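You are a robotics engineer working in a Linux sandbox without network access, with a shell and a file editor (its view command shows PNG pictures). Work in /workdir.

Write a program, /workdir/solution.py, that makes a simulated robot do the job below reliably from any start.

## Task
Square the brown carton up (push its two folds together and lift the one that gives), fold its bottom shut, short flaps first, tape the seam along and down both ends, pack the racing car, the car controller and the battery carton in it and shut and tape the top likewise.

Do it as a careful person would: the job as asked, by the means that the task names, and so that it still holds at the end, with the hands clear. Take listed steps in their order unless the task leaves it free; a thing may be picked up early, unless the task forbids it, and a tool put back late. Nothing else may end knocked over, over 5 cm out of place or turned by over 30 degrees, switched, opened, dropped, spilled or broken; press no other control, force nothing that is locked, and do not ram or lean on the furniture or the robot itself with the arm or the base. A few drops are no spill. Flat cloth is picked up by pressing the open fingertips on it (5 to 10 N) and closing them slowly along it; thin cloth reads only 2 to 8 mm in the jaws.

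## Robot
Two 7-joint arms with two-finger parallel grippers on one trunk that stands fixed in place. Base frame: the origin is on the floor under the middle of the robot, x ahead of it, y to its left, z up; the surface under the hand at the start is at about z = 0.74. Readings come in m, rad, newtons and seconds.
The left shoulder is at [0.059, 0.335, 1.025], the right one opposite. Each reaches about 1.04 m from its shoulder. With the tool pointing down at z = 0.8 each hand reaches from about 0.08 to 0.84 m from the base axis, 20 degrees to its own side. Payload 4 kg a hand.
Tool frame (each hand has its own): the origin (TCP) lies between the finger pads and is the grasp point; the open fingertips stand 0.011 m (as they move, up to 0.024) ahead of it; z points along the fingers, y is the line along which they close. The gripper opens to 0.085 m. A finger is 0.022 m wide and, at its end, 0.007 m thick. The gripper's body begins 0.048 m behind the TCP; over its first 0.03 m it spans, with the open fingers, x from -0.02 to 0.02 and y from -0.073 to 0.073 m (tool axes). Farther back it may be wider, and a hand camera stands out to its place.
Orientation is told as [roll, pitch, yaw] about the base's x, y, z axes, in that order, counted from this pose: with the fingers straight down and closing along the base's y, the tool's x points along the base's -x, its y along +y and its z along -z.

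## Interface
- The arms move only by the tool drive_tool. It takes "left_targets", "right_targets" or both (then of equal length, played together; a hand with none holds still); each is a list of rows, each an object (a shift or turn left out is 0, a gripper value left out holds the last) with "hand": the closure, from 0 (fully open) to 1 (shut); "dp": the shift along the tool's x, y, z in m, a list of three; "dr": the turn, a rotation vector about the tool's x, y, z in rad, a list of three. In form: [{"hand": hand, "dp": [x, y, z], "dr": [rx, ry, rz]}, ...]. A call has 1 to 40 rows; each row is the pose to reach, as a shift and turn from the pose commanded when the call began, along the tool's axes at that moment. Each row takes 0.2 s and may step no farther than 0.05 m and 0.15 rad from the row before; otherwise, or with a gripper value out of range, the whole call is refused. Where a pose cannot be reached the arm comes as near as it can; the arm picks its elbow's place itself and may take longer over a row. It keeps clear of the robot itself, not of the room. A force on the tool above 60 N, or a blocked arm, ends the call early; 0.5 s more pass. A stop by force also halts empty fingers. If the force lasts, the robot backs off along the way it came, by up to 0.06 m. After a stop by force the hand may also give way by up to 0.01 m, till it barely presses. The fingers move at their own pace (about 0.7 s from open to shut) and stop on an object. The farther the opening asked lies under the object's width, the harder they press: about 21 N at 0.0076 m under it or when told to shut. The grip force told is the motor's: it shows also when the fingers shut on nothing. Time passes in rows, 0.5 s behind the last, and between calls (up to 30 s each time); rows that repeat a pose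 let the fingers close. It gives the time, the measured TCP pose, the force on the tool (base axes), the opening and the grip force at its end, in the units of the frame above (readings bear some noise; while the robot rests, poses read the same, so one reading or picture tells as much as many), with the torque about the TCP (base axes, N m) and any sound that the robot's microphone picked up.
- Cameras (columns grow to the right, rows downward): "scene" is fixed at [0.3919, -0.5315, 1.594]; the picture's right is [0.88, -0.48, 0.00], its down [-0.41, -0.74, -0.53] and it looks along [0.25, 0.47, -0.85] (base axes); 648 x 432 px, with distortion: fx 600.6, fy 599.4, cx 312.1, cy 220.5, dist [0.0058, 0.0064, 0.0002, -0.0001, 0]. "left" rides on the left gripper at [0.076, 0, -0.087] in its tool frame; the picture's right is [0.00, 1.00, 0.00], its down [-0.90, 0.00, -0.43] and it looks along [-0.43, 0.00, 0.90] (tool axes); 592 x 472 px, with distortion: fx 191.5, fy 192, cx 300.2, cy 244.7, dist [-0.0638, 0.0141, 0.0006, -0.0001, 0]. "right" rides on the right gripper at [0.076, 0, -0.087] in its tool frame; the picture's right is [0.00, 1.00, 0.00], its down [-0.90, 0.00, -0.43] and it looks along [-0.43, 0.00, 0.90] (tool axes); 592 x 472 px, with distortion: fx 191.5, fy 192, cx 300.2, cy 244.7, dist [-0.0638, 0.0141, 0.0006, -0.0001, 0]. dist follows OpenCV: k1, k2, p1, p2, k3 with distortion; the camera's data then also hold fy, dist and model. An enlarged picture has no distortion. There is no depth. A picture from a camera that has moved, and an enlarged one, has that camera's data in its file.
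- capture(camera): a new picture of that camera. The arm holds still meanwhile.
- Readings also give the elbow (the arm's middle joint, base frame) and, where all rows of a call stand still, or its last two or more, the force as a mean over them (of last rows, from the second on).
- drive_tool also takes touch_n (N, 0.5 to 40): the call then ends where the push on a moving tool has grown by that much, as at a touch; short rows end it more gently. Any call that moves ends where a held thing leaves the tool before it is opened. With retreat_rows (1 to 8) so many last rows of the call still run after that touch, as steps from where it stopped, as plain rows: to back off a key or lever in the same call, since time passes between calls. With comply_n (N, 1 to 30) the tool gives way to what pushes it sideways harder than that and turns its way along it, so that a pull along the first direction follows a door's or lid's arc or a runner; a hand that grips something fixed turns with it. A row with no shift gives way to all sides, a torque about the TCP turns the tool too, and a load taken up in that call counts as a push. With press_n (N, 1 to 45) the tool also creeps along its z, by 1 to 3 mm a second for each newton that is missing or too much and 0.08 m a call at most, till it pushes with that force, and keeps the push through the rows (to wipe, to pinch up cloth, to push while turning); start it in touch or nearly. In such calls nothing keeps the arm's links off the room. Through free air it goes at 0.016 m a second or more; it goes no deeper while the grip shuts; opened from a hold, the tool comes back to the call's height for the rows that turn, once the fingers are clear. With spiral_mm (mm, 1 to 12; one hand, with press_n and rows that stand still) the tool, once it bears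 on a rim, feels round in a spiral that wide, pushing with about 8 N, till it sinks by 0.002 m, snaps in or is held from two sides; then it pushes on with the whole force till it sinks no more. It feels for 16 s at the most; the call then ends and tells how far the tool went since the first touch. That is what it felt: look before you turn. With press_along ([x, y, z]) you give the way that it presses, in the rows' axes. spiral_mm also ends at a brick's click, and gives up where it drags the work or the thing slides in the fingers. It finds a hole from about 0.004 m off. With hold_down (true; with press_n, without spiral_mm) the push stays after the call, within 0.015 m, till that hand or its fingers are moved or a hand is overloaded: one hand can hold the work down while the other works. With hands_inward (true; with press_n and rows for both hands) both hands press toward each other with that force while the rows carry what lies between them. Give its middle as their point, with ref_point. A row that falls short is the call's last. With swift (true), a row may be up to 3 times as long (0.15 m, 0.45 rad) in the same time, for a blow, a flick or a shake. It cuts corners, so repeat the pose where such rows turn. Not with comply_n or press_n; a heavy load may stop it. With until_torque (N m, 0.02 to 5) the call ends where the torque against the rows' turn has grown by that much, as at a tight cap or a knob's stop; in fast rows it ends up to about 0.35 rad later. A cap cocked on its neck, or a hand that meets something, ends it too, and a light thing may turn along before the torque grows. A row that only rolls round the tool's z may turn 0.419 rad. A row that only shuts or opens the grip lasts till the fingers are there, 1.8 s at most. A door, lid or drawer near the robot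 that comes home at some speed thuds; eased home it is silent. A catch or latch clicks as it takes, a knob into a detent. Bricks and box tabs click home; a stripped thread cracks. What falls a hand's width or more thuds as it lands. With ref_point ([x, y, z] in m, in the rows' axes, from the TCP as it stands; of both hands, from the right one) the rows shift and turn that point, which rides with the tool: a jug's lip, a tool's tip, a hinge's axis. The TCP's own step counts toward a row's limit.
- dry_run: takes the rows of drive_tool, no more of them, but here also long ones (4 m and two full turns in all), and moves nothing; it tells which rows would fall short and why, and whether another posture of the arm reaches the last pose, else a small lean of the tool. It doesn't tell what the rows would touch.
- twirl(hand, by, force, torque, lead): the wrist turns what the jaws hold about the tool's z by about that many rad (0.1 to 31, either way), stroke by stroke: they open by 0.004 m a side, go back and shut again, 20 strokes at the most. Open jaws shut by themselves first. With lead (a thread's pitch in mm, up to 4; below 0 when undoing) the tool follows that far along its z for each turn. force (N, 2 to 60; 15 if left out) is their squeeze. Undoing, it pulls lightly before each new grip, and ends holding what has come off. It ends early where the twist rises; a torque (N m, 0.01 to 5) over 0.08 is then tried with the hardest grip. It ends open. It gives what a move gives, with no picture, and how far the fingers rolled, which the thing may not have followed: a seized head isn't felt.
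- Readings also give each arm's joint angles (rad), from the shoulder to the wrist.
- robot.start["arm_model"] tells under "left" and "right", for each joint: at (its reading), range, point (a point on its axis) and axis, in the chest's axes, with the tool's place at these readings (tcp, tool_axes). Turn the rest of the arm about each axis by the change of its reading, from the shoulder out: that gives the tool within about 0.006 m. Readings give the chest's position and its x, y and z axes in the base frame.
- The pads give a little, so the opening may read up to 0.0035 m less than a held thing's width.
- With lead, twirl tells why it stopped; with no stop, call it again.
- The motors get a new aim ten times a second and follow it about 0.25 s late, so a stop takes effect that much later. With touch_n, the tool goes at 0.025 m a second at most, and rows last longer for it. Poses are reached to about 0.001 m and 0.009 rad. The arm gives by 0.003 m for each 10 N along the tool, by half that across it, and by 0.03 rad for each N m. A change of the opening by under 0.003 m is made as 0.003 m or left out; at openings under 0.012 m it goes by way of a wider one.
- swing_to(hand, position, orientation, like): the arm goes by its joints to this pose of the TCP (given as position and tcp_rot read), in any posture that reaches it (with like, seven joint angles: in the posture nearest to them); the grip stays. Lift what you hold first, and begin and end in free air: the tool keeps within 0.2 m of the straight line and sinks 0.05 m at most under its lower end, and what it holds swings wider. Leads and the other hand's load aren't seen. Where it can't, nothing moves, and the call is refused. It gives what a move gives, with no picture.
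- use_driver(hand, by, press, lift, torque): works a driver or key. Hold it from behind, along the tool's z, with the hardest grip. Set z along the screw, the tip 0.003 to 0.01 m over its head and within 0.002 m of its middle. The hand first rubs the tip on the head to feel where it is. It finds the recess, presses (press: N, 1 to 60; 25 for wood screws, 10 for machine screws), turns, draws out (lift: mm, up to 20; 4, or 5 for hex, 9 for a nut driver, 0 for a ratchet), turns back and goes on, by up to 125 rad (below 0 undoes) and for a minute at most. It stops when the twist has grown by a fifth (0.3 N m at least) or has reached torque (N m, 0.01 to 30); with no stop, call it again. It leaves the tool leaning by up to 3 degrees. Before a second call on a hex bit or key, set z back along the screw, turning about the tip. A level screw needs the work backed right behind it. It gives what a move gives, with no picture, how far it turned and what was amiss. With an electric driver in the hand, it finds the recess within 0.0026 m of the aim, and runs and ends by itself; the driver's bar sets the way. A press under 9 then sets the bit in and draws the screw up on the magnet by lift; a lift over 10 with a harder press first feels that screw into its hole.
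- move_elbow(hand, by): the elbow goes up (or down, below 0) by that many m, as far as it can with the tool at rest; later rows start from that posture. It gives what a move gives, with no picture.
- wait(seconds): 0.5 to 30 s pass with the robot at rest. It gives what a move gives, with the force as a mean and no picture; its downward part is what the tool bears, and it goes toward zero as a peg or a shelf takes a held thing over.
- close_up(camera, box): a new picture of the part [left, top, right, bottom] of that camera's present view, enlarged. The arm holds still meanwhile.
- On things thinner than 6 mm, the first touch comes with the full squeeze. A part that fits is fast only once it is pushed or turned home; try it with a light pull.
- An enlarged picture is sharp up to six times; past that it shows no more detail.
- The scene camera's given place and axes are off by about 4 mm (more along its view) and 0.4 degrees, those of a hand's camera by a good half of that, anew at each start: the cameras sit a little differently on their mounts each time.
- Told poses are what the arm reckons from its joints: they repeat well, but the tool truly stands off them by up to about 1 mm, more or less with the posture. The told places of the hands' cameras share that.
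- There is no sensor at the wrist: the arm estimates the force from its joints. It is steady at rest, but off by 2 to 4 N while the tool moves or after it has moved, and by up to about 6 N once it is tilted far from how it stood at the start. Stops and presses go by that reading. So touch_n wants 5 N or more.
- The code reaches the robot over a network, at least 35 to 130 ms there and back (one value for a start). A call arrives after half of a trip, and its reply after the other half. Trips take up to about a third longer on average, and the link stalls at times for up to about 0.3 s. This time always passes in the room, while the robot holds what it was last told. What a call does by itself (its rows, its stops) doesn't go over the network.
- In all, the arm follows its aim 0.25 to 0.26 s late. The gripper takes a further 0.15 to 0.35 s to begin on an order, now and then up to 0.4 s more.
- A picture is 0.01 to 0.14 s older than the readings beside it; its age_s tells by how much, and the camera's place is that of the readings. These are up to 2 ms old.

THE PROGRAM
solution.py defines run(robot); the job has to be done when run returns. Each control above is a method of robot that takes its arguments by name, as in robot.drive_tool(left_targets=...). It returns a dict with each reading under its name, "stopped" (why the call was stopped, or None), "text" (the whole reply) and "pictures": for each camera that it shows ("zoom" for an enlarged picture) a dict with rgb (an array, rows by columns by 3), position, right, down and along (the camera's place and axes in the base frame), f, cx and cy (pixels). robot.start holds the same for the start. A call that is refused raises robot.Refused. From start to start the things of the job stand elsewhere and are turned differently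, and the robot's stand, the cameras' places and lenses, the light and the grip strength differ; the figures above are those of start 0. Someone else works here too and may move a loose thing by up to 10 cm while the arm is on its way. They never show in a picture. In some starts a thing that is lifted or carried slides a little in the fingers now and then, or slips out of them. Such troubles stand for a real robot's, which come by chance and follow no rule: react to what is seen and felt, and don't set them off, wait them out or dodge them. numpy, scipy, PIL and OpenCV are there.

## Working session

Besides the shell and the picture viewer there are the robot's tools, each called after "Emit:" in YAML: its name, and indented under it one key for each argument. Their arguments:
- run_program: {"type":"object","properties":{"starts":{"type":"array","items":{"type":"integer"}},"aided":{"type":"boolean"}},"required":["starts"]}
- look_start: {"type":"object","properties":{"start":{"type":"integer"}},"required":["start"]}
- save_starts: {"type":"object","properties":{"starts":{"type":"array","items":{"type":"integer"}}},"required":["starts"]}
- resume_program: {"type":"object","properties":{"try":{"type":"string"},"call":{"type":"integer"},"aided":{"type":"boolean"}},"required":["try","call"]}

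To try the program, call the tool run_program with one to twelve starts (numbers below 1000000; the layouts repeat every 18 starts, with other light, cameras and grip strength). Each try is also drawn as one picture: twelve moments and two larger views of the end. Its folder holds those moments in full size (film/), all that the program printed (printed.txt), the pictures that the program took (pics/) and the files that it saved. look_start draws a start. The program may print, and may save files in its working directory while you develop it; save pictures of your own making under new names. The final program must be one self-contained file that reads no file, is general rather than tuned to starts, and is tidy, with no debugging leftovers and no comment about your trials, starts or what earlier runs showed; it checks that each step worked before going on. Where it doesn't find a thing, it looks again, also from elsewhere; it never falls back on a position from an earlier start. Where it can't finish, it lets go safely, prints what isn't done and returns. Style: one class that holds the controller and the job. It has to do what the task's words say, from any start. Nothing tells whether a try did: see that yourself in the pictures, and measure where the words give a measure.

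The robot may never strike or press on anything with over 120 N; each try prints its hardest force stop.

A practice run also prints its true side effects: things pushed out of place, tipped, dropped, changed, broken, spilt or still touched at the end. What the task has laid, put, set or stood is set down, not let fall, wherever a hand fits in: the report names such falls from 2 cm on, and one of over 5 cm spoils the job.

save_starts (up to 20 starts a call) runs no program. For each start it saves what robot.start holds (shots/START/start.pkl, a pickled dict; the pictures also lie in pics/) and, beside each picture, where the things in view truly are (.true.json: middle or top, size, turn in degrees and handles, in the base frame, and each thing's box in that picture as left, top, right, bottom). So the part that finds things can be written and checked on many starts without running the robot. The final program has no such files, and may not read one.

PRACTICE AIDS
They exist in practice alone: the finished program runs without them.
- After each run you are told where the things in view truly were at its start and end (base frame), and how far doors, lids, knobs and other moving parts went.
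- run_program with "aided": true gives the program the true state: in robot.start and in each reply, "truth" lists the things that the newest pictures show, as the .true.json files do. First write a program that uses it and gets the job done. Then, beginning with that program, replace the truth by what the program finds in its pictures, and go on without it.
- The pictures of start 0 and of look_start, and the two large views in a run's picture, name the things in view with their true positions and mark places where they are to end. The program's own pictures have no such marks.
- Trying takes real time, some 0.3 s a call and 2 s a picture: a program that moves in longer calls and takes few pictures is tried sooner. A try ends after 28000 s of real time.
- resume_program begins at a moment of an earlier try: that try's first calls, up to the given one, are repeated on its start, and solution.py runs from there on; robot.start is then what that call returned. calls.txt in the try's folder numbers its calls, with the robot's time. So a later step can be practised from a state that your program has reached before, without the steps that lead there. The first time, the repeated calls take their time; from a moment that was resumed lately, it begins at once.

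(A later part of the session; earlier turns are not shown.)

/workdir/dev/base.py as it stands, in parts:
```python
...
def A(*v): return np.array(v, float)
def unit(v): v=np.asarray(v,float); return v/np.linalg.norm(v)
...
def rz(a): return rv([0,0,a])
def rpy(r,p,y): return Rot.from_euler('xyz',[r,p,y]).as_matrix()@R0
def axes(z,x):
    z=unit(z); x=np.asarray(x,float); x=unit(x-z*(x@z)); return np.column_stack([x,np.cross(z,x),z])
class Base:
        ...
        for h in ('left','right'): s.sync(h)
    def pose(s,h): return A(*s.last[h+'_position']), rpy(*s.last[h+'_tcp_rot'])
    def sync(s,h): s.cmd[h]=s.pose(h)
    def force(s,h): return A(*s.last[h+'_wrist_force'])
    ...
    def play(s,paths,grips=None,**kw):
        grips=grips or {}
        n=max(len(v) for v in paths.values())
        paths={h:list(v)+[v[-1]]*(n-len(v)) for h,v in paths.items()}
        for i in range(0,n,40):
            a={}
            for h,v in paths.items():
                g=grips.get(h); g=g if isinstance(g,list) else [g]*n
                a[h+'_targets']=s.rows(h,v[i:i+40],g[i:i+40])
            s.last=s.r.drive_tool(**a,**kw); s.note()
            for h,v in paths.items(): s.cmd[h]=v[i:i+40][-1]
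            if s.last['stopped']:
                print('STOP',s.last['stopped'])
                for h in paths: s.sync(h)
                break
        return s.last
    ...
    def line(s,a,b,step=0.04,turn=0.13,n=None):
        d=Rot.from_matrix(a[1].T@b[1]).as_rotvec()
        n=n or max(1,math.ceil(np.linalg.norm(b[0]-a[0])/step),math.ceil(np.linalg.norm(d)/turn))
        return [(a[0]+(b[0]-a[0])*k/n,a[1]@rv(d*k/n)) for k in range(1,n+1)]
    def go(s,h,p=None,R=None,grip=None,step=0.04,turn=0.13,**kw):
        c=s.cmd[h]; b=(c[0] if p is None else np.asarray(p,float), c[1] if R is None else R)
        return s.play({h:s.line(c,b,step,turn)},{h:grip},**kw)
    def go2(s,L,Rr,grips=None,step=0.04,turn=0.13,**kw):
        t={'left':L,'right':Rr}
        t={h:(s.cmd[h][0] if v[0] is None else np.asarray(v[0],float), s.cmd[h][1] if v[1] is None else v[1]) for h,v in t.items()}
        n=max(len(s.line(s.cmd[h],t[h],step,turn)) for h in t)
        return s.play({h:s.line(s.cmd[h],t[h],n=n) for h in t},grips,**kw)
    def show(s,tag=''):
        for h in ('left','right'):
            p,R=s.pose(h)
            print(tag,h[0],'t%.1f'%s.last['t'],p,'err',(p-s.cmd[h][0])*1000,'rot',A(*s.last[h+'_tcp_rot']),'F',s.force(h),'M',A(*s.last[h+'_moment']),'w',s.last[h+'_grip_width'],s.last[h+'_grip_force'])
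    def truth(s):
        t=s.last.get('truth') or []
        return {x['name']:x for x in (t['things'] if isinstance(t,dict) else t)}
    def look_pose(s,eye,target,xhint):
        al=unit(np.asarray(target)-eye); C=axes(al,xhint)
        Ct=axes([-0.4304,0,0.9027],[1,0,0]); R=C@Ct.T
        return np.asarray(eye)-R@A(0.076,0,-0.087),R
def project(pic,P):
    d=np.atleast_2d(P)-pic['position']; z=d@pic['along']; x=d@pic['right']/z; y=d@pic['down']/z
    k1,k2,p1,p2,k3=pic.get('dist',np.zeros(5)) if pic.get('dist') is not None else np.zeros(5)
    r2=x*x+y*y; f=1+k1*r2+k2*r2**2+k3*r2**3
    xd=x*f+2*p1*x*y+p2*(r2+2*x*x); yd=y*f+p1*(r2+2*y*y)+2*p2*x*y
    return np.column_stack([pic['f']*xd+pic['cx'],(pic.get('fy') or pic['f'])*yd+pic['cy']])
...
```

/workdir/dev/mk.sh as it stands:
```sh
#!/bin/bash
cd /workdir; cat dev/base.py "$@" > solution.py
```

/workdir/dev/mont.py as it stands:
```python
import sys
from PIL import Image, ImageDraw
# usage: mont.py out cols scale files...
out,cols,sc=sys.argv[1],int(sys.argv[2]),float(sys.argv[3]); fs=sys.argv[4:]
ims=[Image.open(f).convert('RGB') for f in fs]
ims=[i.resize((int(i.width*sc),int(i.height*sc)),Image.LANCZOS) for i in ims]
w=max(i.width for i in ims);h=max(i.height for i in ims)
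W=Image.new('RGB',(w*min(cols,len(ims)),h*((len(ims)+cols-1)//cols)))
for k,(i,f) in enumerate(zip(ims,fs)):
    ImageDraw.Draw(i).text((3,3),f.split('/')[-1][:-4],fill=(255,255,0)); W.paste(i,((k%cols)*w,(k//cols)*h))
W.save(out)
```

Emit:
run_program:
  starts: [9]
  aided: true

```text
start 9: the program ran to its end; ended at 27 s after 20 calls; force stops 0; side effects: none; picture: runs/005_start9/film.png
truly, at the start (base frame, m): racing car middle [0.49, -0.033, 0.758], turned -116.0 degrees; brown carton inside top [0.614, -0.191, 0.828], turned -108.0 degrees; car controller middle [0.821, 0.06, 0.756], turned 111.0 degrees; battery carton middle [0.692, 0.096, 0.766], turned 150.0 degrees; brown carton back bottom flap middle [0.513, -0.336, 0.752], turned to 0.0 degrees (shut 90.0, open 0.0); brown carton right bottom flap middle [0.506, -0.371, 0.745], turned to -0.0 degrees (shut 90.0, open 0.0); brown carton back wall middle [0.602, -0.366, 0.752], turned to 178.0 degrees (shut 90.0, open 0.0); spoiler middle [0.615, 0.205, 0.771], turned -90.0 degrees; red tape gun middle [0.514, -0.572, 0.769], turned -3.0 degrees; brown carton back top flap middle [0.691, -0.396, 0.752], turned to 0.0 degrees (shut 90.0, open 0.0); lamp bar middle [0.57, 0.278, 0.76], turned -90.0 degrees; brown carton front bottom flap middle [0.567, -0.175, 0.742], turned to 0.0 degrees (shut 90.0, open 0.0); brown carton left bottom flap middle [0.582, -0.143, 0.749], turned to 0.0 degrees (shut 90.0, open 0.0); brown carton left wall middle [0.667, -0.172, 0.749], turned to 2.0 degrees (shut 90.0, open 0.0); bumper middle [0.57, 0.342, 0.762], turned -90.0 degrees; aerial tube middle [0.65, 0.335, 0.818], turned -90.0 degrees
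truly, at the end (base frame, m): racing car middle [0.49, -0.033, 0.758], turned -116.0 degrees; brown carton inside top [0.614, -0.191, 0.828], turned -108.0 degrees; car controller middle [0.821, 0.06, 0.756], turned 111.0 degrees; battery carton middle [0.692, 0.096, 0.766], turned 150.0 degrees; red tape gun middle [0.514, -0.572, 0.769], turned -3.0 degrees; brown carton right bottom flap middle [0.506, -0.371, 0.745], turned to -0.0 degrees (shut 90.0, open 0.0); brown carton back bottom flap middle [0.513, -0.336, 0.752], turned to 0.0 degrees (shut 90.0, open 0.0); brown carton back wall middle [0.602, -0.366, 0.752], turned to 178.0 degrees (shut 90.0, open 0.0); brown carton back top flap middle [0.691, -0.396, 0.752], turned to 0.0 degrees (shut 90.0, open 0.0); spoiler middle [0.615, 0.205, 0.771], turned -90.0 degrees; lamp bar middle [0.57, 0.278, 0.76], turned -90.0 degrees; brown carton front bottom flap middle [0.567, -0.175, 0.742], turned to 0.0 degrees (shut 90.0, open 0.0); brown carton left bottom flap middle [0.582, -0.143, 0.749], turned to 0.0 degrees (shut 90.0, open 0.0); bumper middle [0.57, 0.342, 0.762], turned -90.0 degrees; aerial tube middle [0.65, 0.335, 0.818], turned -90.0 degrees; brown carton left wall middle [0.667, -0.172, 0.749], turned to 2.0 degrees (shut 90.0, open 0.0)
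truly, parts that move: brown carton back bottom flap turns from 90 (shut) to 0 (open) degrees: 0 at the start, 0 to 0 on the way, 0 at the end; brown carton right bottom flap turns from 90 (shut) to 0 (open) degrees: -0 at the start, -0 to -0 on the way, -0 at the end; brown carton back wall turns from 90 (shut) to 0 (open) degrees: 178 at the start, 178 to 178 on the way, 178 at the end; brown carton back top flap turns from 90 (shut) to 0 (open) degrees: 0 at the start, 0 to 0 on the way, 0 at the end; brown carton front bottom flap turns from 90 (shut) to 0 (open) degrees: 0 at the start, 0 to 0 on the way, 0 at the end; brown carton left bottom flap turns from 90 (shut) to 0 (open) degrees: 0 at the start, 0 to 0 on the way, 0 at the end; brown carton left wall turns from 90 (shut) to 0 (open) degrees: 2 at the start, 2 to 2 on the way, 2 at the end; brown carton right top flap turns from 90 (shut) to 0 (open) degrees: -0 at the start, -0 to -0 on the way, -0 at the end
{'name': 'red tape gun', 'centre': [0.514, -0.572, 0.769], 'size': [0.307, 0.125, 0.058], 'yaw': -3.0, 'tilt': 0, 'foot_top_z': [0.74, 0.798], 'handles': [[0.419, -0.585, 0.769]]}
 l t2.0 [0.4485 0.1018 1.0305] err [0.  0.  0.1] rot [0. 0. 0.] F [ 0.3 -0.3  0.3] M [0.09 0.15 0.08] w 0.0851 0.1
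 r t2.0 [ 0.5901 -0.5757  0.9314] err [ 0.2042  0.2775 -0.6   ] rot [ 0.004  0.007 -0.047] F [-1.2  2.1  1.3] M [-0.38 -0.28  0.05] w 0.0851 0.0
 l t3.4 [0.4484 0.1018 1.0303] err [-0.1  0.  -0.1] rot [0. 0. 0.] F [ 0.3  0.1 -0.6] M [0.   0.07 0.05] w 0.0851 0.0
 r t3.4 [ 0.4992 -0.5706  0.8823] err [-0.8192  0.6673  0.3   ] rot [ 0.     0.002 -0.049] F [ 0.5 -0.2  1.1] M [ 0.16  0.1  -0.05] w 0.0851 0.1
 l t5.5 [0.4485 0.1018 1.0305] err [0.  0.  0.1] rot [0. 0. 0.] F [-0.4 -0.4 -1. ] M [ 0.11 -0.11  0.15] w 0.0851 0.0
 r t5.5 [ 0.714  -0.5923  0.8421] err [-0.2012  0.2058  0.1   ] rot [ 0.     0.003 -0.049] F [-1.5  1.7  0.9] M [-0.39 -0.22 -0.08] w 0.0851 0.1
swing [ 0.3957  1.1069  1.2685  1.227  -0.6153  1.1728  2.1457] [0.38, 1.072, 1.194, 1.223, -0.538, 1.148, 2.094]
 l t23.3 [0.4484 0.1018 1.0305] err [-0.1  0.   0.1] rot [0. 0. 0.] F [ 0.1  1.1 -1.5] M [-0.15 -0.02 -0.05] w 0.0851 0.1
 r t23.3 [ 0.6405 -0.548   0.8295] err [-0.0684 -1.0039  0.4133] rot [ 0.    -0.501 -1.62 ] F [-1.4 -0.5  1.1] M [ 0.04 -0.25  0.1 ] w 0.0851 0.1
 l t24.9 [0.4485 0.1019 1.0305] err [0.  0.1 0.1] rot [0. 0. 0.] F [-1.1  0.9 -1.2] M [-0.05 -0.17  0.03] w 0.0851 0.1
 r t24.9 [ 0.6539 -0.5885  0.8287] err [ 0.6534 -0.6171 -0.3867] rot [ 0.    -0.495 -2.047] F [-2.2  0.2  0.7] M [-0.12 -0.32  0.04] w 0.0851 0.0
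 l t27.2 [0.4484 0.1018 1.0303] err [-0.1  0.  -0.1] rot [0. 0. 0.] F [-0.8  1.2 -1. ] M [-0.07 -0.02  0.01] w 0.0851 0.1
 r t27.2 [ 0.4388 -0.484   0.8315] err [ 0.1078 -1.8896  0.0807] rot [ 0.005 -0.702 -1.616] F [-0.9 -0.6  0.7] M [ 0.12 -0.08  0.17] w 0.0851 0.0
```

```bash
cd /workdir; python3 dev/mont.py tmp/m.png 3 1 runs/005_start9/pics/*zoom.png
```

```text
(no output)
```

View /workdir/tmp/m.png

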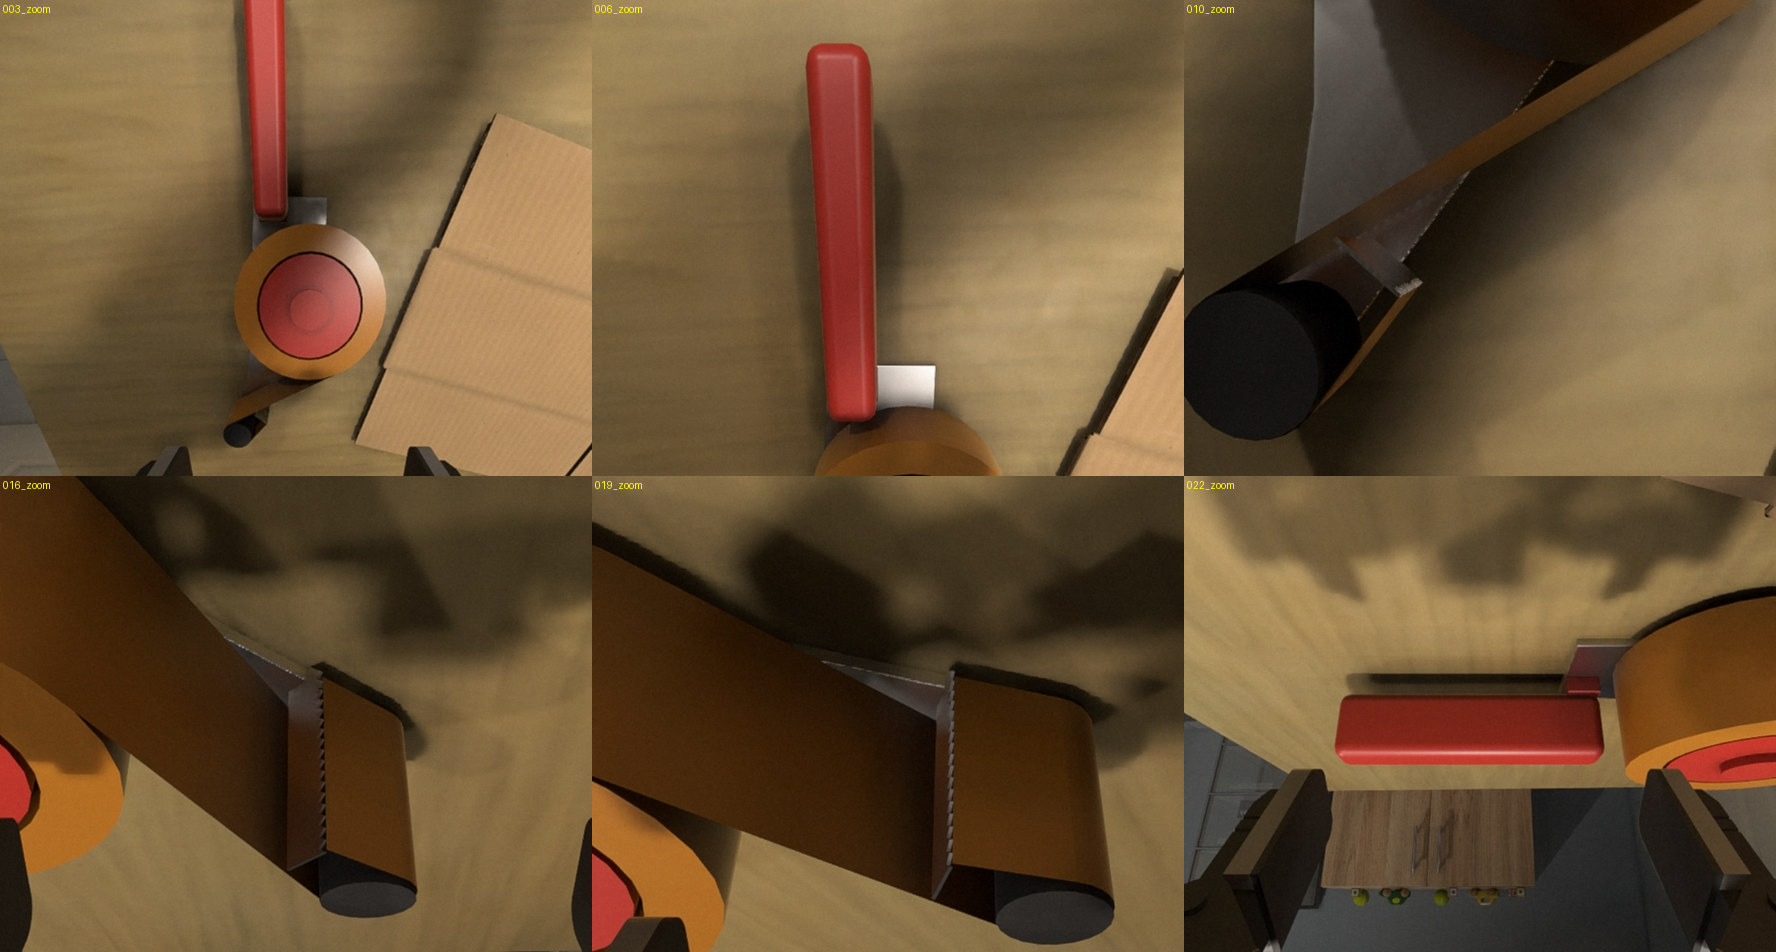

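```bash
cd /workdir; cat > dev/util.py <<'EOF'
import json,sys,numpy as np,cv2,math,glob
sys.path.insert(0,'/workdir/dev')
from base import *
from PIL import Image
def load(f):
    d=json.load(open(f.replace('.png','.json')))
    d={k:(np.array(v) if isinstance(v,list) else v) for k,v in d.items()}
    d['rgb']=np.array(Image.open(f).convert('RGB')); return d
def rays(pic,uv):
    uv=np.atleast_2d(np.asarray(uv,float))
    K=np.array([[pic['f'],0,pic['cx']],[0,pic.get('fy') or pic['f'],pic['cy']],[0,0,1]])
    n=cv2.undistortPoints(uv.reshape(-1,1,2),K,np.array(pic['dist'],float) if pic.get('dist') is not None else None).reshape(-1,2)
    return n[:,:1]*pic['right']+n[:,1:]*pic['down']+pic['along']
def onz(pic,uv,z):
    d=rays(pic,uv); return pic['position']+d*((z-pic['position'][2])/d[:,2:])
def tri(obs):
    M=np.zeros((3,3));b=np.zeros(3)
    for pic,uv in obs:
        d=unit(rays(pic,uv)[0]); P=np.eye(3)-np.outer(d,d); M+=P; b+=P@pic['position']
    return np.linalg.solve(M,b)
def ortho(pic,o,ex,ey,nx,ny,res):
    i,j=np.meshgrid(np.arange(nx),np.arange(ny))
    P=o+i.reshape(-1,1)*res*ex+j.reshape(-1,1)*res*ey
    uv=project(pic,P).astype(np.float32).reshape(ny,nx,2)
    return cv2.remap(pic['rgb'],uv[...,0],uv[...,1],cv2.INTER_LINEAR)
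EOF
python3 - <<'EOF'
import sys; sys.path.insert(0,'/workdir/dev')
from util import *
D='/workdir/runs/005_start9/pics/'
P={k:load(D+k+'_zoom.png') for k in ('003','006','010','016','019','022')}
c=A(0.514,-0.572,0.769);a=math.radians(-3);u=A(math.cos(a),math.sin(a),0); v=A(-u[1],u[0],0)
def g(p): p=np.atleast_2d(p)-c; return np.column_stack([p@u,p@v,p[:,2]])*1000
print('roller top',g(tri([(P['003'],(237,434)),(P['010'],(1247-1184,363)),(P['016'],(368,900-476)),(P['019'],(1055-592,919-476))])))
print('blade tip top',g(tri([(P['010'],(1408-1184,293)),(P['016'],(326,852-476)),(P['019'],(953-592,866-476))])))
print('blade root top',g(tri([(P['016'],(288,870-476)),(P['019'],(933-592,897-476))])))
print('blade tip bot',g(tri([(P['016'],(322,671-476)),(P['019'],(953-592,671-476))])))
print('roller edge',g(onz(P['010'],[(1318-1184,363),(63,288),(63,440)],0.794)))
print('roll',g(onz(P['003'],[(310,302),(235,302),(386,302),(310,223),(310,380)],0.794)))
print('hub',g(onz(P['003'],[(310,305),(258,305),(362,305),(310,252),(310,359)],0.796)))
print('handle',g(onz(P['006'],[(807-592,60),(870-592,60),(838-592,44),(828-592,410),(877-592,410),(851-592,420)],0.781)))
print('plate',g(onz(P['006'],[(935-592,366),(878-592,366)],0.742)),g(onz(P['003'],[(326,198),(253,215),(251,352),(244,392)],0.742)),g(onz(P['010'],[(1314-1184,105),(1297-1184,240),(1552-1184,62),(1360-1184,320)],0.742)))
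print('handle end',g(tri([(P['006'],(870-592,50)),(P['022'],(1340-1184,760-476))])))
ims=[]
for z in (0.794,0.742):
    o=c-0.17*u+0.08*v; o[2]=z
    im=ortho(P['003'],o,u,-v,1360,640,0.00025)
    for x in range(0,1360,40): cv2.line(im,(x,0),(x,10 if (x-680)%200 else 640),(255,255,255),1)
    for y in range(0,640,40): cv2.line(im,(0,y),(10 if (y-320)%200 else 1360,y),(255,255,255),1)
    ims.append(im)
Image.fromarray(ims[0]).resize((1020,480)).save('/workdir/tmp/m.png')
EOF
```

```text
roller top [[142.0386 -49.2311  27.3866]]
blade tip top [[131.7791 -22.282   27.5638]]
blade root top [[123.1743 -33.8413  26.5664]]
blade tip bot [[131.4031 -24.6036 -23.2147]]
roller edge [[142.3123 -37.4105  25.    ]
 [130.851  -47.7856  25.    ]
 [155.1676 -50.8101  25.    ]]
roll [[ 33.05     9.7615  25.    ]
 [ 33.2951 -42.8246  25.    ]
 [ 32.8014  63.1318  25.    ]
 [-15.4284   8.5838  25.    ]
 [ 92.1012  11.1959  25.    ]]
hub [[ 34.7824   9.7157  27.    ]
 [ 34.9504 -26.5726  27.    ]
 [ 34.6143  46.0431  27.    ]
 [  1.2459   8.901   27.    ]
 [ 74.2291  10.6739  27.    ]]
handle [[-146.4747  -27.8626   12.    ]
 [-146.594    -7.1291   12.    ]
 [-150.5612  -17.4758   12.    ]
 [ -25.5155  -27.7009   12.    ]
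 [ -25.6174   -5.8167   12.    ]
 [ -20.8238  -17.5883   12.    ]]
plate [[-36.2885  23.1853 -27.    ]
 [-36.1461  -6.2504 -27.    ]] [[-35.726   22.5233 -27.    ]
 [-24.2411 -33.4741 -27.    ]
 [ 85.6433 -41.2886 -27.    ]
 [126.3492 -50.475  -27.    ]] [[ 98.8211 -44.2615 -27.    ]
 [123.503  -50.0986 -27.    ]
 [ 91.3817   3.7238 -27.    ]
 [139.6852 -37.4706 -27.    ]]
handle end [[-146.1516   -6.8661   20.2216]]
```

View /workdir/tmp/m.png

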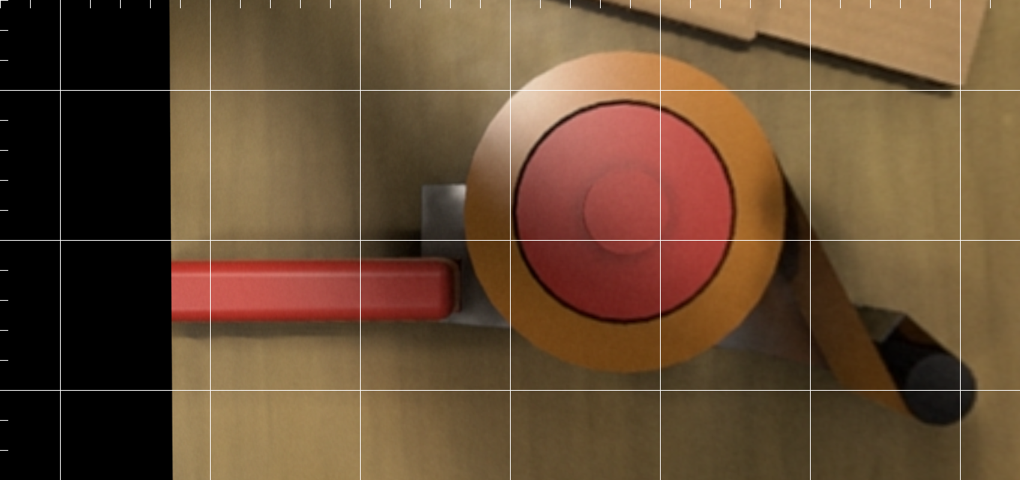

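```bash
cd /workdir
python3 - <<'EOF'
import json
for s in range(18):
    T={}
    for c in ('scene','right','left'):
        for t in json.load(open(f'/workdir/shots/{s}/pics/000_{c}.true.json'))['things']: T[t['name']]=t
    print(s,T['spoiler']['centre'][:2],end='; ')
s=open('/workdir/dev/base.py').read()
s=s.replace("""            if s.last['stopped']:
                print('STOP',s.last['stopped'])""","""            if s.last['stopped'] or 'out of reach' in s.last['text']:""")
s=s.replace("""    def look_pose""","""    def carton(s,tag=''):
        T=s.truth(); print(tag,'t%.1f'%s.last['t'],' '.join('%s=%.0f'%(''.join(w[:2] for w in n.split()[2:4]),t['now']) for n,t in sorted(T.items()) if 'now' in t), T.get('brown carton inside',{}).get('top'),T.get('brown carton inside',{}).get('yaw'),T.get('brown carton',{}).get('centre'))
    def look_pose""")
open('/workdir/dev/base.py','w').write(s)
EOF
cat > dev/e2.py <<'EOF'
Z=A(0,0,1); X=A(1,0,0); Y=A(0,1,0)
def flat_pose(T):
    t=T['brown carton back wall']; ax=A(*t['axis']); d=unit(A(ax[1],-ax[0],0))
    return A(*t['pivot'])*A(1,1,0)+0.205*d, math.atan2(d[1],d[0])
def run(robot):
    import time; t0=time.time()
    s=Base(robot)
    c,a=flat_pose(s.truth()); print(c,a)
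    W=A(0.47,-0.15,0)
    s.go2((A(0.42,0.2,0.95),rpy(0,0,1.57)),(c+0.85*Z,rpy(0,0,a-1.57-0.3)))
    s.go('right',c+0.775*Z)
    s.go('right',c+0.75*Z,touch_n=6); s.show('touch')
    z=s.cmd['right'][0][2]
    s.go('right',W+z*Z,rpy(0,0,-0.3),step=0.015,press_n=8); s.show('slid'); s.sync('right')
    s.go('right',W+0.85*Z-0.2*Y,rpy(0,0,-1.0),grip=1)
    robot.capture(camera='scene'); s.last=robot.wait(seconds=0.5); s.carton()
    c,a=flat_pose(s.truth()); print(c,a); d=A(math.cos(a),math.sin(a),0)
    tl=math.radians(30)
    RL=rz(a-math.pi/2)@axes([0,-math.sin(tl),-math.cos(tl)],[0,-1,0]); RR=rz(a-math.pi/2)@axes([0,math.sin(tl),-math.cos(tl)],[0,1,0])
    def tip(P,R): return P-0.024*R[:,2],R
    s.go2(tip(c+0.235*d+0.82*Z,RL),tip(c-0.235*d+0.82*Z,RR),{'left':1,'right':1})
    s.go2(tip(c+0.235*d+0.76*Z,RL),tip(c-0.235*d+0.76*Z,RR)); s.show()
    for h in ('left','right'):
        s.go(h,s.cmd[h][0]-0.03*Z,touch_n=6); s.show('table'); print(s.cmd[h][0]+0.024*s.cmd[h][1][:,2])
        s.go(h,s.cmd[h][0]+0.003*Z)
    for k in range(14):
        st=0.01 if k<1 else 0.003
        s.go2((s.cmd['left'][0]-st*d,None),(s.cmd['right'][0]+st*d,None),step=0.004)
        print(k,(s.pose('left')[0]-c)@d,(s.pose('right')[0]-c)@d,s.force('left'),s.force('right')); s.carton()
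    robot.capture(camera='left'); robot.capture(camera='right')
    print('real',time.time()-t0)
EOF
dev/mk.sh dev/kin.py dev/e2.py
```

```text
0 [0.665, 0.305]; 1 [0.565, 0.205]; 2 [0.615, 0.205]; 3 [0.615, 0.205]; 4 [0.615, 0.255]; 5 [0.665, 0.155]; 6 [0.565, 0.255]; 7 [0.665, 0.255]; 8 [0.615, 0.355]; 9 [0.615, 0.205]; 10 [0.615, 0.205]; 11 [0.615, 0.255]; 12 [0.565, 0.305]; 13 [0.665, 0.255]; 14 [0.565, 0.155]; 15 [0.665, 0.305]; 16 [0.615, 0.355]; 17 [0.665, 0.305]; 
```

Emit:
run_program:
  starts: [13]
  aided: true

```text
start 13: the program ran to its end; ended at 31 s after 29 calls; force stops 0; side effects: parcel back is still touched; parcel left is still touched; picture: runs/006_start13/film.png
truly, at the start (base frame, m): brown carton middle [0.652, -0.14, 0.742], turned -82.0 degrees; racing car middle [0.596, 0.073, 0.758], turned 126.0 degrees; brown carton inside top [0.608, -0.146, 0.828], turned -82.0 degrees; car controller middle [0.718, 0.102, 0.756], turned 115.0 degrees; battery carton middle [0.861, 0.111, 0.766], turned 143.0 degrees; brown carton back bottom flap middle [0.584, -0.321, 0.752], turned to 0.0 degrees (shut 90.0, open 0.0); brown carton front bottom flap middle [0.559, -0.153, 0.742], turned to 0.0 degrees (shut 90.0, open 0.0); brown carton left bottom flap middle [0.558, -0.118, 0.749], turned to 0.0 degrees (shut 90.0, open 0.0); brown carton right bottom flap middle [0.593, -0.356, 0.745], turned to -0.0 degrees (shut 90.0, open 0.0); brown carton back wall middle [0.677, -0.308, 0.752], turned to 178.0 degrees (shut 90.0, open 0.0); brown carton left wall middle [0.647, -0.105, 0.749], turned to 2.0 degrees (shut 90.0, open 0.0); brown carton right wall middle [0.682, -0.343, 0.745], turned to 2.0 degrees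 (shut 90.0, open 0.0); spoiler middle [0.665, 0.255, 0.771], turned -90.0 degrees; lamp bar middle [0.62, 0.328, 0.76], turned -90.0 degrees; brown carton back top flap middle [0.77, -0.294, 0.752], turned to 0.0 degrees (shut 90.0, open 0.0); brown carton left top flap middle [0.736, -0.092, 0.749], turned to 0.0 degrees (shut 90.0, open 0.0)
truly, at the end (base frame, m): brown carton middle [0.508, -0.075, 0.742], turned -97.0 degrees; racing car middle [0.594, 0.085, 0.758], turned 129.0 degrees; brown carton inside top [0.464, -0.07, 0.829], turned -97.0 degrees; car controller middle [0.718, 0.102, 0.756], turned 115.0 degrees; battery carton middle [0.861, 0.111, 0.766], turned 143.0 degrees; brown carton left wall middle [0.512, -0.041, 0.749], turned to 2.0 degrees (shut 90.0, open 0.0); brown carton left top flap middle [0.602, -0.052, 0.749], turned to 0.0 degrees (shut 90.0, open 0.0); brown carton left bottom flap middle [0.423, -0.03, 0.749], turned to 0.0 degrees (shut 90.0, open 0.0); brown carton back wall middle [0.487, -0.244, 0.751], turned to 178.0 degrees (shut 90.0, open 0.0); brown carton right top flap middle [0.572, -0.29, 0.744], turned to -0.0 degrees (shut 90.0, open 0.0); brown carton front top flap middle [0.601, -0.087, 0.742], turned to 0.0 degrees (shut 90.0, open 0.0); brown carton front bottom flap middle [0.415, -0.064, 0.742], turned to 0.1 degrees (shut 90.0, open 0.0); brown carton back bottom flap middle [0.394, -0.233, 0.751], turned to 0.0 degrees (shut 90.0, open 0.0); brown carton back top flap middle [0.58, -0.255, 0.751], turned to 0.0 degrees (shut 90.0, open 0.0); red tape gun middle [0.591, -0.563, 0.769], turned 28.0 degrees; spoiler middle [0.665, 0.255, 0.771], turned -90.0 degrees
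truly, parts that move: brown carton back bottom flap turns from 90 (shut) to 0 (open) degrees: 0 at the start, 0 to 0 on the way, 0 at the end; brown carton front bottom flap turns from 90 (shut) to 0 (open) degrees: 0 at the start, 0 to 0.1 on the way, 0.1 at the end; brown carton left bottom flap turns from 90 (shut) to 0 (open) degrees: 0 at the start, 0 to 0 on the way, 0 at the end; brown carton right bottom flap turns from 90 (shut) to 0 (open) degrees: -0 at the start, -0 to -0 on the way, -0 at the end; brown carton back wall turns from 90 (shut) to 0 (open) degrees: 178 at the start, 178 to 178 on the way, 178 at the end; brown carton left wall turns from 90 (shut) to 0 (open) degrees: 2 at the start, 2 to 2 on the way, 2 at the end; brown carton right wall turns from 90 (shut) to 0 (open) degrees: 2 at the start, 2 to 2 on the way, 2 at the end; brown carton back top flap turns from 90 (shut) to 0 (open) degrees: 0 at the start, 0 to 0 on the way, 0 at the end
o=0 frto=0 lebo=0 leto=-0 lewa=2 ribo=-0 rito=-0 riwa=2 [0.462, -0.08, 0.828] -97.0 [0.506, -0.086, 0.742]
3 0.22833130414190167 -0.22684315148892956 [ 1.  -0.9 -2.1] [-2.  -0.9  1. ]
 t23.1 babo=0 bato=0 bawa=178 frbo=0 frto=0 lebo=0 leto=-0 lewa=2 ribo=-0 rito=-0 riwa=2 [0.462, -0.08, 0.828] -97.0 [0.506, -0.086, 0.742]
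4 0.22470932997957263 -0.2244876649697405 [ 0.6 -1.6 -3. ] [-0.2  1.4 -0.4]
 t23.9 babo=0 bato=0 bawa=178 frbo=0 frto=0 lebo=0 leto=-0 lewa=2 ribo=-0 rito=-0 riwa=2 [0.462, -0.08, 0.829] -97.0 [0.506, -0.085, 0.742]
5 0.2216829960864638 -0.22096496418561482 [ 0.5 -1.8 -3. ] [-0.8  1.3 -0.2]
 t24.6 babo=0 bato=0 bawa=178 frbo=0 frto=0 lebo=0 leto=-0 lewa=2 ribo=-0 rito=-0 riwa=2 [0.462, -0.08, 0.83] -97.0 [0.506, -0.084, 0.743]
6 0.2197246030800882 -0.2186335439399296 [ 1.1 -0.6 -1.7] [-0.7 -1.2  1.5]
 t25.4 babo=0 bato=0 bawa=178 frbo=0 frto=0 lebo=0 leto=-0 lewa=2 ribo=-0 rito=-0 riwa=2 [0.462, -0.08, 0.83] -97.0 [0.506, -0.084, 0.743]
7 0.21848218171045208 -0.21813717704891272 [1.  2.1 0.1] [-1.4 -2.8  2.6]
 t26.2 babo=0 bato=0 bawa=178 frbo=0 frto=0 lebo=0 leto=-0 lewa=2 ribo=-0 rito=-0 riwa=2 [0.462, -0.08, 0.83] -97.0 [0.507, -0.084, 0.743]
8 0.21623499342203034 -0.21679849058526124 [0.2 4.1 1.2] [-2.7 -7.4  6.1]
 t27.0 babo=0 bato=0 bawa=178 frbo=0 frto=0 lebo=0 leto=-0 lewa=2 ribo=-0 rito=-0 riwa=2 [0.462, -0.08, 0.83] -97.0 [0.507, -0.084, 0.743]
9 0.2150557460203418 -0.21528532363870684 [0.3 5.9 1.6] [-2.5 -9.4  5.7]
 t27.7 babo=0 bato=0 bawa=178 frbo=0 frto=0 lebo=0 leto=-0 lewa=2 ribo=-0 rito=-0 riwa=2 [0.462, -0.079, 0.83] -97.0 [0.507, -0.084, 0.743]
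10 0.21322971751823738 -0.21436779696137265 [0.7 8.6 4. ] [ -3.7 -11.2   8.9]
 t28.5 babo=0 bato=0 bawa=178 frbo=0 frto=0 lebo=0 leto=-0 lewa=2 ribo=-0 rito=-0 riwa=2 [0.463, -0.079, 0.83] -97.0 [0.507, -0.084, 0.743]
11 0.2115420700887801 -0.2131163507391726 [ 0.6 10.8  4.6] [ -5.6 -15.8  11. ]
 t29.3 babo=0 bato=0 bawa=178 frbo=0 frto=0 lebo=0 leto=-0 lewa=2 ribo=-0 rito=-0 riwa=2 [0.463, -0.079, 0.829] -97.0 [0.507, -0.084, 0.742]
12 0.209815314964879 -0.212261998029786 [ 0.2 12.8  5.7] [ -4.9 -17.4  13. ]
 t30.1 babo=0 bato=0 bawa=178 frbo=0 frto=0 lebo=0 leto=-0 lewa=2 ribo=-0 rito=-0 riwa=2 [0.463, -0.079, 0.829] -97.0 [0.507, -0.083, 0.742]
13 0.1999692008176174 -0.20235270991457674 [1.2 3.7 7.7] [-0.8 -7.2 13.2]
 t30.8 babo=0 bato=0 bawa=178 frbo=0 frto=0 lebo=0 leto=0 lewa=2 ribo=-0 rito=-0 riwa=2 [0.464, -0.07, 0.829] -97.0 [0.508, -0.075, 0.742]
real 36.97271728515625
```

```bash
cd /workdir; head -n 32 runs/006*/printed.txt
```

```text
[ 0.6633 -0.2233  0.    ] 1.7211677548020312
NOTE t5.6 ["stopped in row 1 (right hand): the force on the tool changed by as much as was asked; the commanded pose now lies on the row's line, as far along as the tool got"]
touch l t5.6 [0.4198 0.1998 0.9497] err [-0.2 -0.2 -0.3] rot [0.    0.    1.567] F [ 0.6 -1.5  0.1] M [ 0.14  0.07 -0.02] w 0.0853 0.1
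touch r t5.6 [ 0.6633 -0.2229  0.7644] err [0. 0. 0.] rot [-0.002 -0.003 -0.148] F [-1.1 -0.8  2.1] M [ 0.18 -0.07  0.19] w 0.0853 0.7
slid l t9.0 [0.4198 0.1998 0.9497] err [-0.2 -0.2 -0.3] rot [0.    0.    1.567] F [ 1.1 -1.3 -0.1] M [ 0.2   0.11 -0.05] w 0.0853 0.0
slid r t9.0 [ 0.4731 -0.1509  0.7629] err [ 3.1 -0.9 -1.5] rot [ 0.004 -0.003 -0.302] F [ 2.4 -0.5  6.9] M [ 0.08  0.01 -0.07] w 0.0864 1.8
 t11.9 babo=0 bato=0 bawa=178 frbo=0 frto=0 ribo=-0 rito=-0 riwa=2 [0.462, -0.08, 0.828] -97.0 [0.506, -0.086, 0.742]
[ 0.4957 -0.1695  0.    ] 1.4501726582147938
 l t15.0 [0.5249 0.0753 0.78  ] err [-0.4898 -0.4157 -0.7846] rot [0.004 0.524 1.449] F [ 0.8 -0.3  0.2] M [-0.1   0.22 -0.17] w 0.0 18.5
 r t15.0 [ 0.4631 -0.4135  0.7769] err [-2.8461  1.1948 -3.8846] rot [-0.004  0.525 -1.693] F [-0.4  1.3 -0.5] M [-0.23 -0.13  0.04] w 0.0 18.3
NOTE t16.6 ["stopped in row 1 (left hand): the force on the tool changed by as much as was asked; the commanded pose now lies on the row's line, as far along as the tool got"]
table l t16.6 [0.5254 0.0757 0.7661] err [0. 0. 0.] rot [0.002 0.522 1.449] F [1.1 0.  0. ] M [-0.14  0.19 -0.09] w 0.0 18.2
table r t16.6 [ 0.4631 -0.4137  0.7772] err [-2.8461  0.9948 -3.5846] rot [-0.002  0.524 -1.693] F [-0.7  0.8 -1.3] M [-0.14 -0.17  0.03] w 0.0 18.4
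[0.5239 0.0638 0.7453]
NOTE t18.8 ["stopped in row 1 (right hand): the force on the tool changed by as much as was asked; the commanded pose now lies on the row's line, as far along as the tool got"]
table l t18.8 [0.5249 0.0755 0.7693] err [-0.5 -0.2  0.2] rot [0.002 0.522 1.449] F [ 0.7 -0.8 -1.3] M [-0.07  0.1  -0.06] w 0.0 18.8
table r t18.8 [ 0.4631 -0.4136  0.7664] err [0. 0. 0.] rot [-0.002  0.524 -1.693] F [-0.2  2.6  1.7] M [-0.47  0.04  0.03] w 0.0 18.5
[ 0.4645 -0.4017  0.7456]
0 0.23697711289815887 -0.23604549281996323 [ 1.2  0.4 -0.7] [ 0.2  0.5 -0.2]
 t20.8 babo=0 bato=0 bawa=178 frbo=0 frto=0 lebo=0 leto=-0 lewa=2 ribo=-0 rito=-0 riwa=2 [0.462, -0.08, 0.828] -97.0 [0.506, -0.086, 0.742]
1 0.23389061332129044 -0.23299509265335056 [ 1.7 -0.3 -1.3] [ 0.2 -0.3 -0.5]
 t21.5 babo=0 bato=0 bawa=178 frbo=0 frto=0 lebo=0 leto=-0 lewa=2 ribo=-0 rito=-0 riwa=2 [0.462, -0.08, 0.828] -97.0 [0.506, -0.086, 0.742]
2 0.23057849243032344 -0.23038991854655907 [ 1.  -0.5 -1.7] [0.9 1.6 0.8]
 t22.3 babo=0 bato=0 bawa=178 frbo=0 frto=0 lebo=0 leto=-0 lewa=2 ribo=-0 rito=-0 riwa=2 [0.462, -0.08, 0.828] -97.0 [0.506, -0.086, 0.742]
3 0.22833130414190167 -0.22684315148892956 [ 1.  -0.9 -2.1] [-2.  -0.9  1. ]
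 t23.1 babo=0 bato=0 bawa=178 frbo=0 frto=0 lebo=0 leto=-0 lewa=2 ribo=-0 rito=-0 riwa=2 [0.462, -0.08, 0.828] -97.0 [0.506, -0.086, 0.742]
4 0.22470932997957263 -0.2244876649697405 [ 0.6 -1.6 -3. ] [-0.2  1.4 -0.4]
 t23.9 babo=0 bato=0 bawa=178 frbo=0 frto=0 lebo=0 leto=-0 lewa=2 ribo=-0 rito=-0 riwa=2 [0.462, -0.08, 0.829] -97.0 [0.506, -0.085, 0.742]
5 0.2216829960864638 -0.22096496418561482 [ 0.5 -1.8 -3. ] [-0.8  1.3 -0.2]
 t24.6 babo=0 bato=0 bawa=178 frbo=0 frto=0 lebo=0 leto=-0 lewa=2 ribo=-0 rito=-0 riwa=2 [0.462, -0.08, 0.83] -97.0 [0.506, -0.084, 0.743]
6 0.2197246030800882 -0.2186335439399296 [ 1.1 -0.6 -1.7] [-0.7 -1.2  1.5]
 t25.4 babo=0 bato=0 bawa=178 frbo=0 frto=0 lebo=0 leto=-0 lewa=2 ribo=-0 rito=-0 riwa=2 [0.462, -0.08, 0.83] -97.0 [0.506, -0.084, 0.743]
```

```bash
cd /workdir; head -12 runs/006*/calls.txt; cat > dev/e2.py <<'EOF'
Z=A(0,0,1); X=A(1,0,0); Y=A(0,1,0)
def flat_pose(T):
    t=T['brown carton back wall']; ax=A(*t['axis']); d=unit(A(ax[1],-ax[0],0))
    return A(*t['pivot'])*A(1,1,0)+0.205*d, math.atan2(d[1],d[0])
def run(robot):
    s=Base(robot); print('arm_model' in robot.start, robot.start['pictures'].keys())
    c,a=flat_pose(s.truth()); print(c,a); d=A(math.cos(a),math.sin(a),0)
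    tl=math.radians(0)
    RL=rz(a-math.pi/2)@axes([0,-math.sin(tl),-math.cos(tl)],[0,-1,0]); RR=rz(a-math.pi/2)@axes([0,math.sin(tl),-math.cos(tl)],[0,1,0])
    def tip(P,R): return P-0.024*R[:,2],R
    s.go2(tip(c+0.23*d+0.82*Z,RL),tip(c-0.23*d+0.82*Z,RR),{'left':1,'right':1})
    s.go2(tip(c+0.23*d+0.755*Z,RL),tip(c-0.23*d+0.755*Z,RR))
    for h in ('left','right'):
        s.go(h,s.cmd[h][0]-0.03*Z,touch_n=6); s.show('table')
        s.go(h,s.cmd[h][0]+0.001*Z)
    s.note=lambda:0
    for k in range(14):
        st=0.01 if k<1 else 0.002
        s.go2((s.cmd['left'][0]-st*d,None),(s.cmd['right'][0]+st*d,None),step=0.004)
        print(k,'%.4f %.4f'%((s.pose('left')[0]-c)@d,(s.pose('right')[0]-c)@d),s.pose('left')[0][2],s.pose('right')[0][2],s.force('left'),s.force('right')); s.carton()
        if abs(s.force('left')[1])>45: break
    robot.capture(camera='left'); robot.capture(camera='right')
EOF
dev/mk.sh dev/kin.py dev/e2.py
```

```text
1 3.2 s drive_tool
2 4.2 s drive_tool
3 5.6 s drive_tool
4 9.0 s drive_tool
5 10.7 s drive_tool
6 10.8 s capture
7 11.9 s wait
8 13.9 s drive_tool
9 15.0 s drive_tool
10 16.6 s drive_tool
11 17.4 s drive_tool
12 18.8 s drive_tool
```

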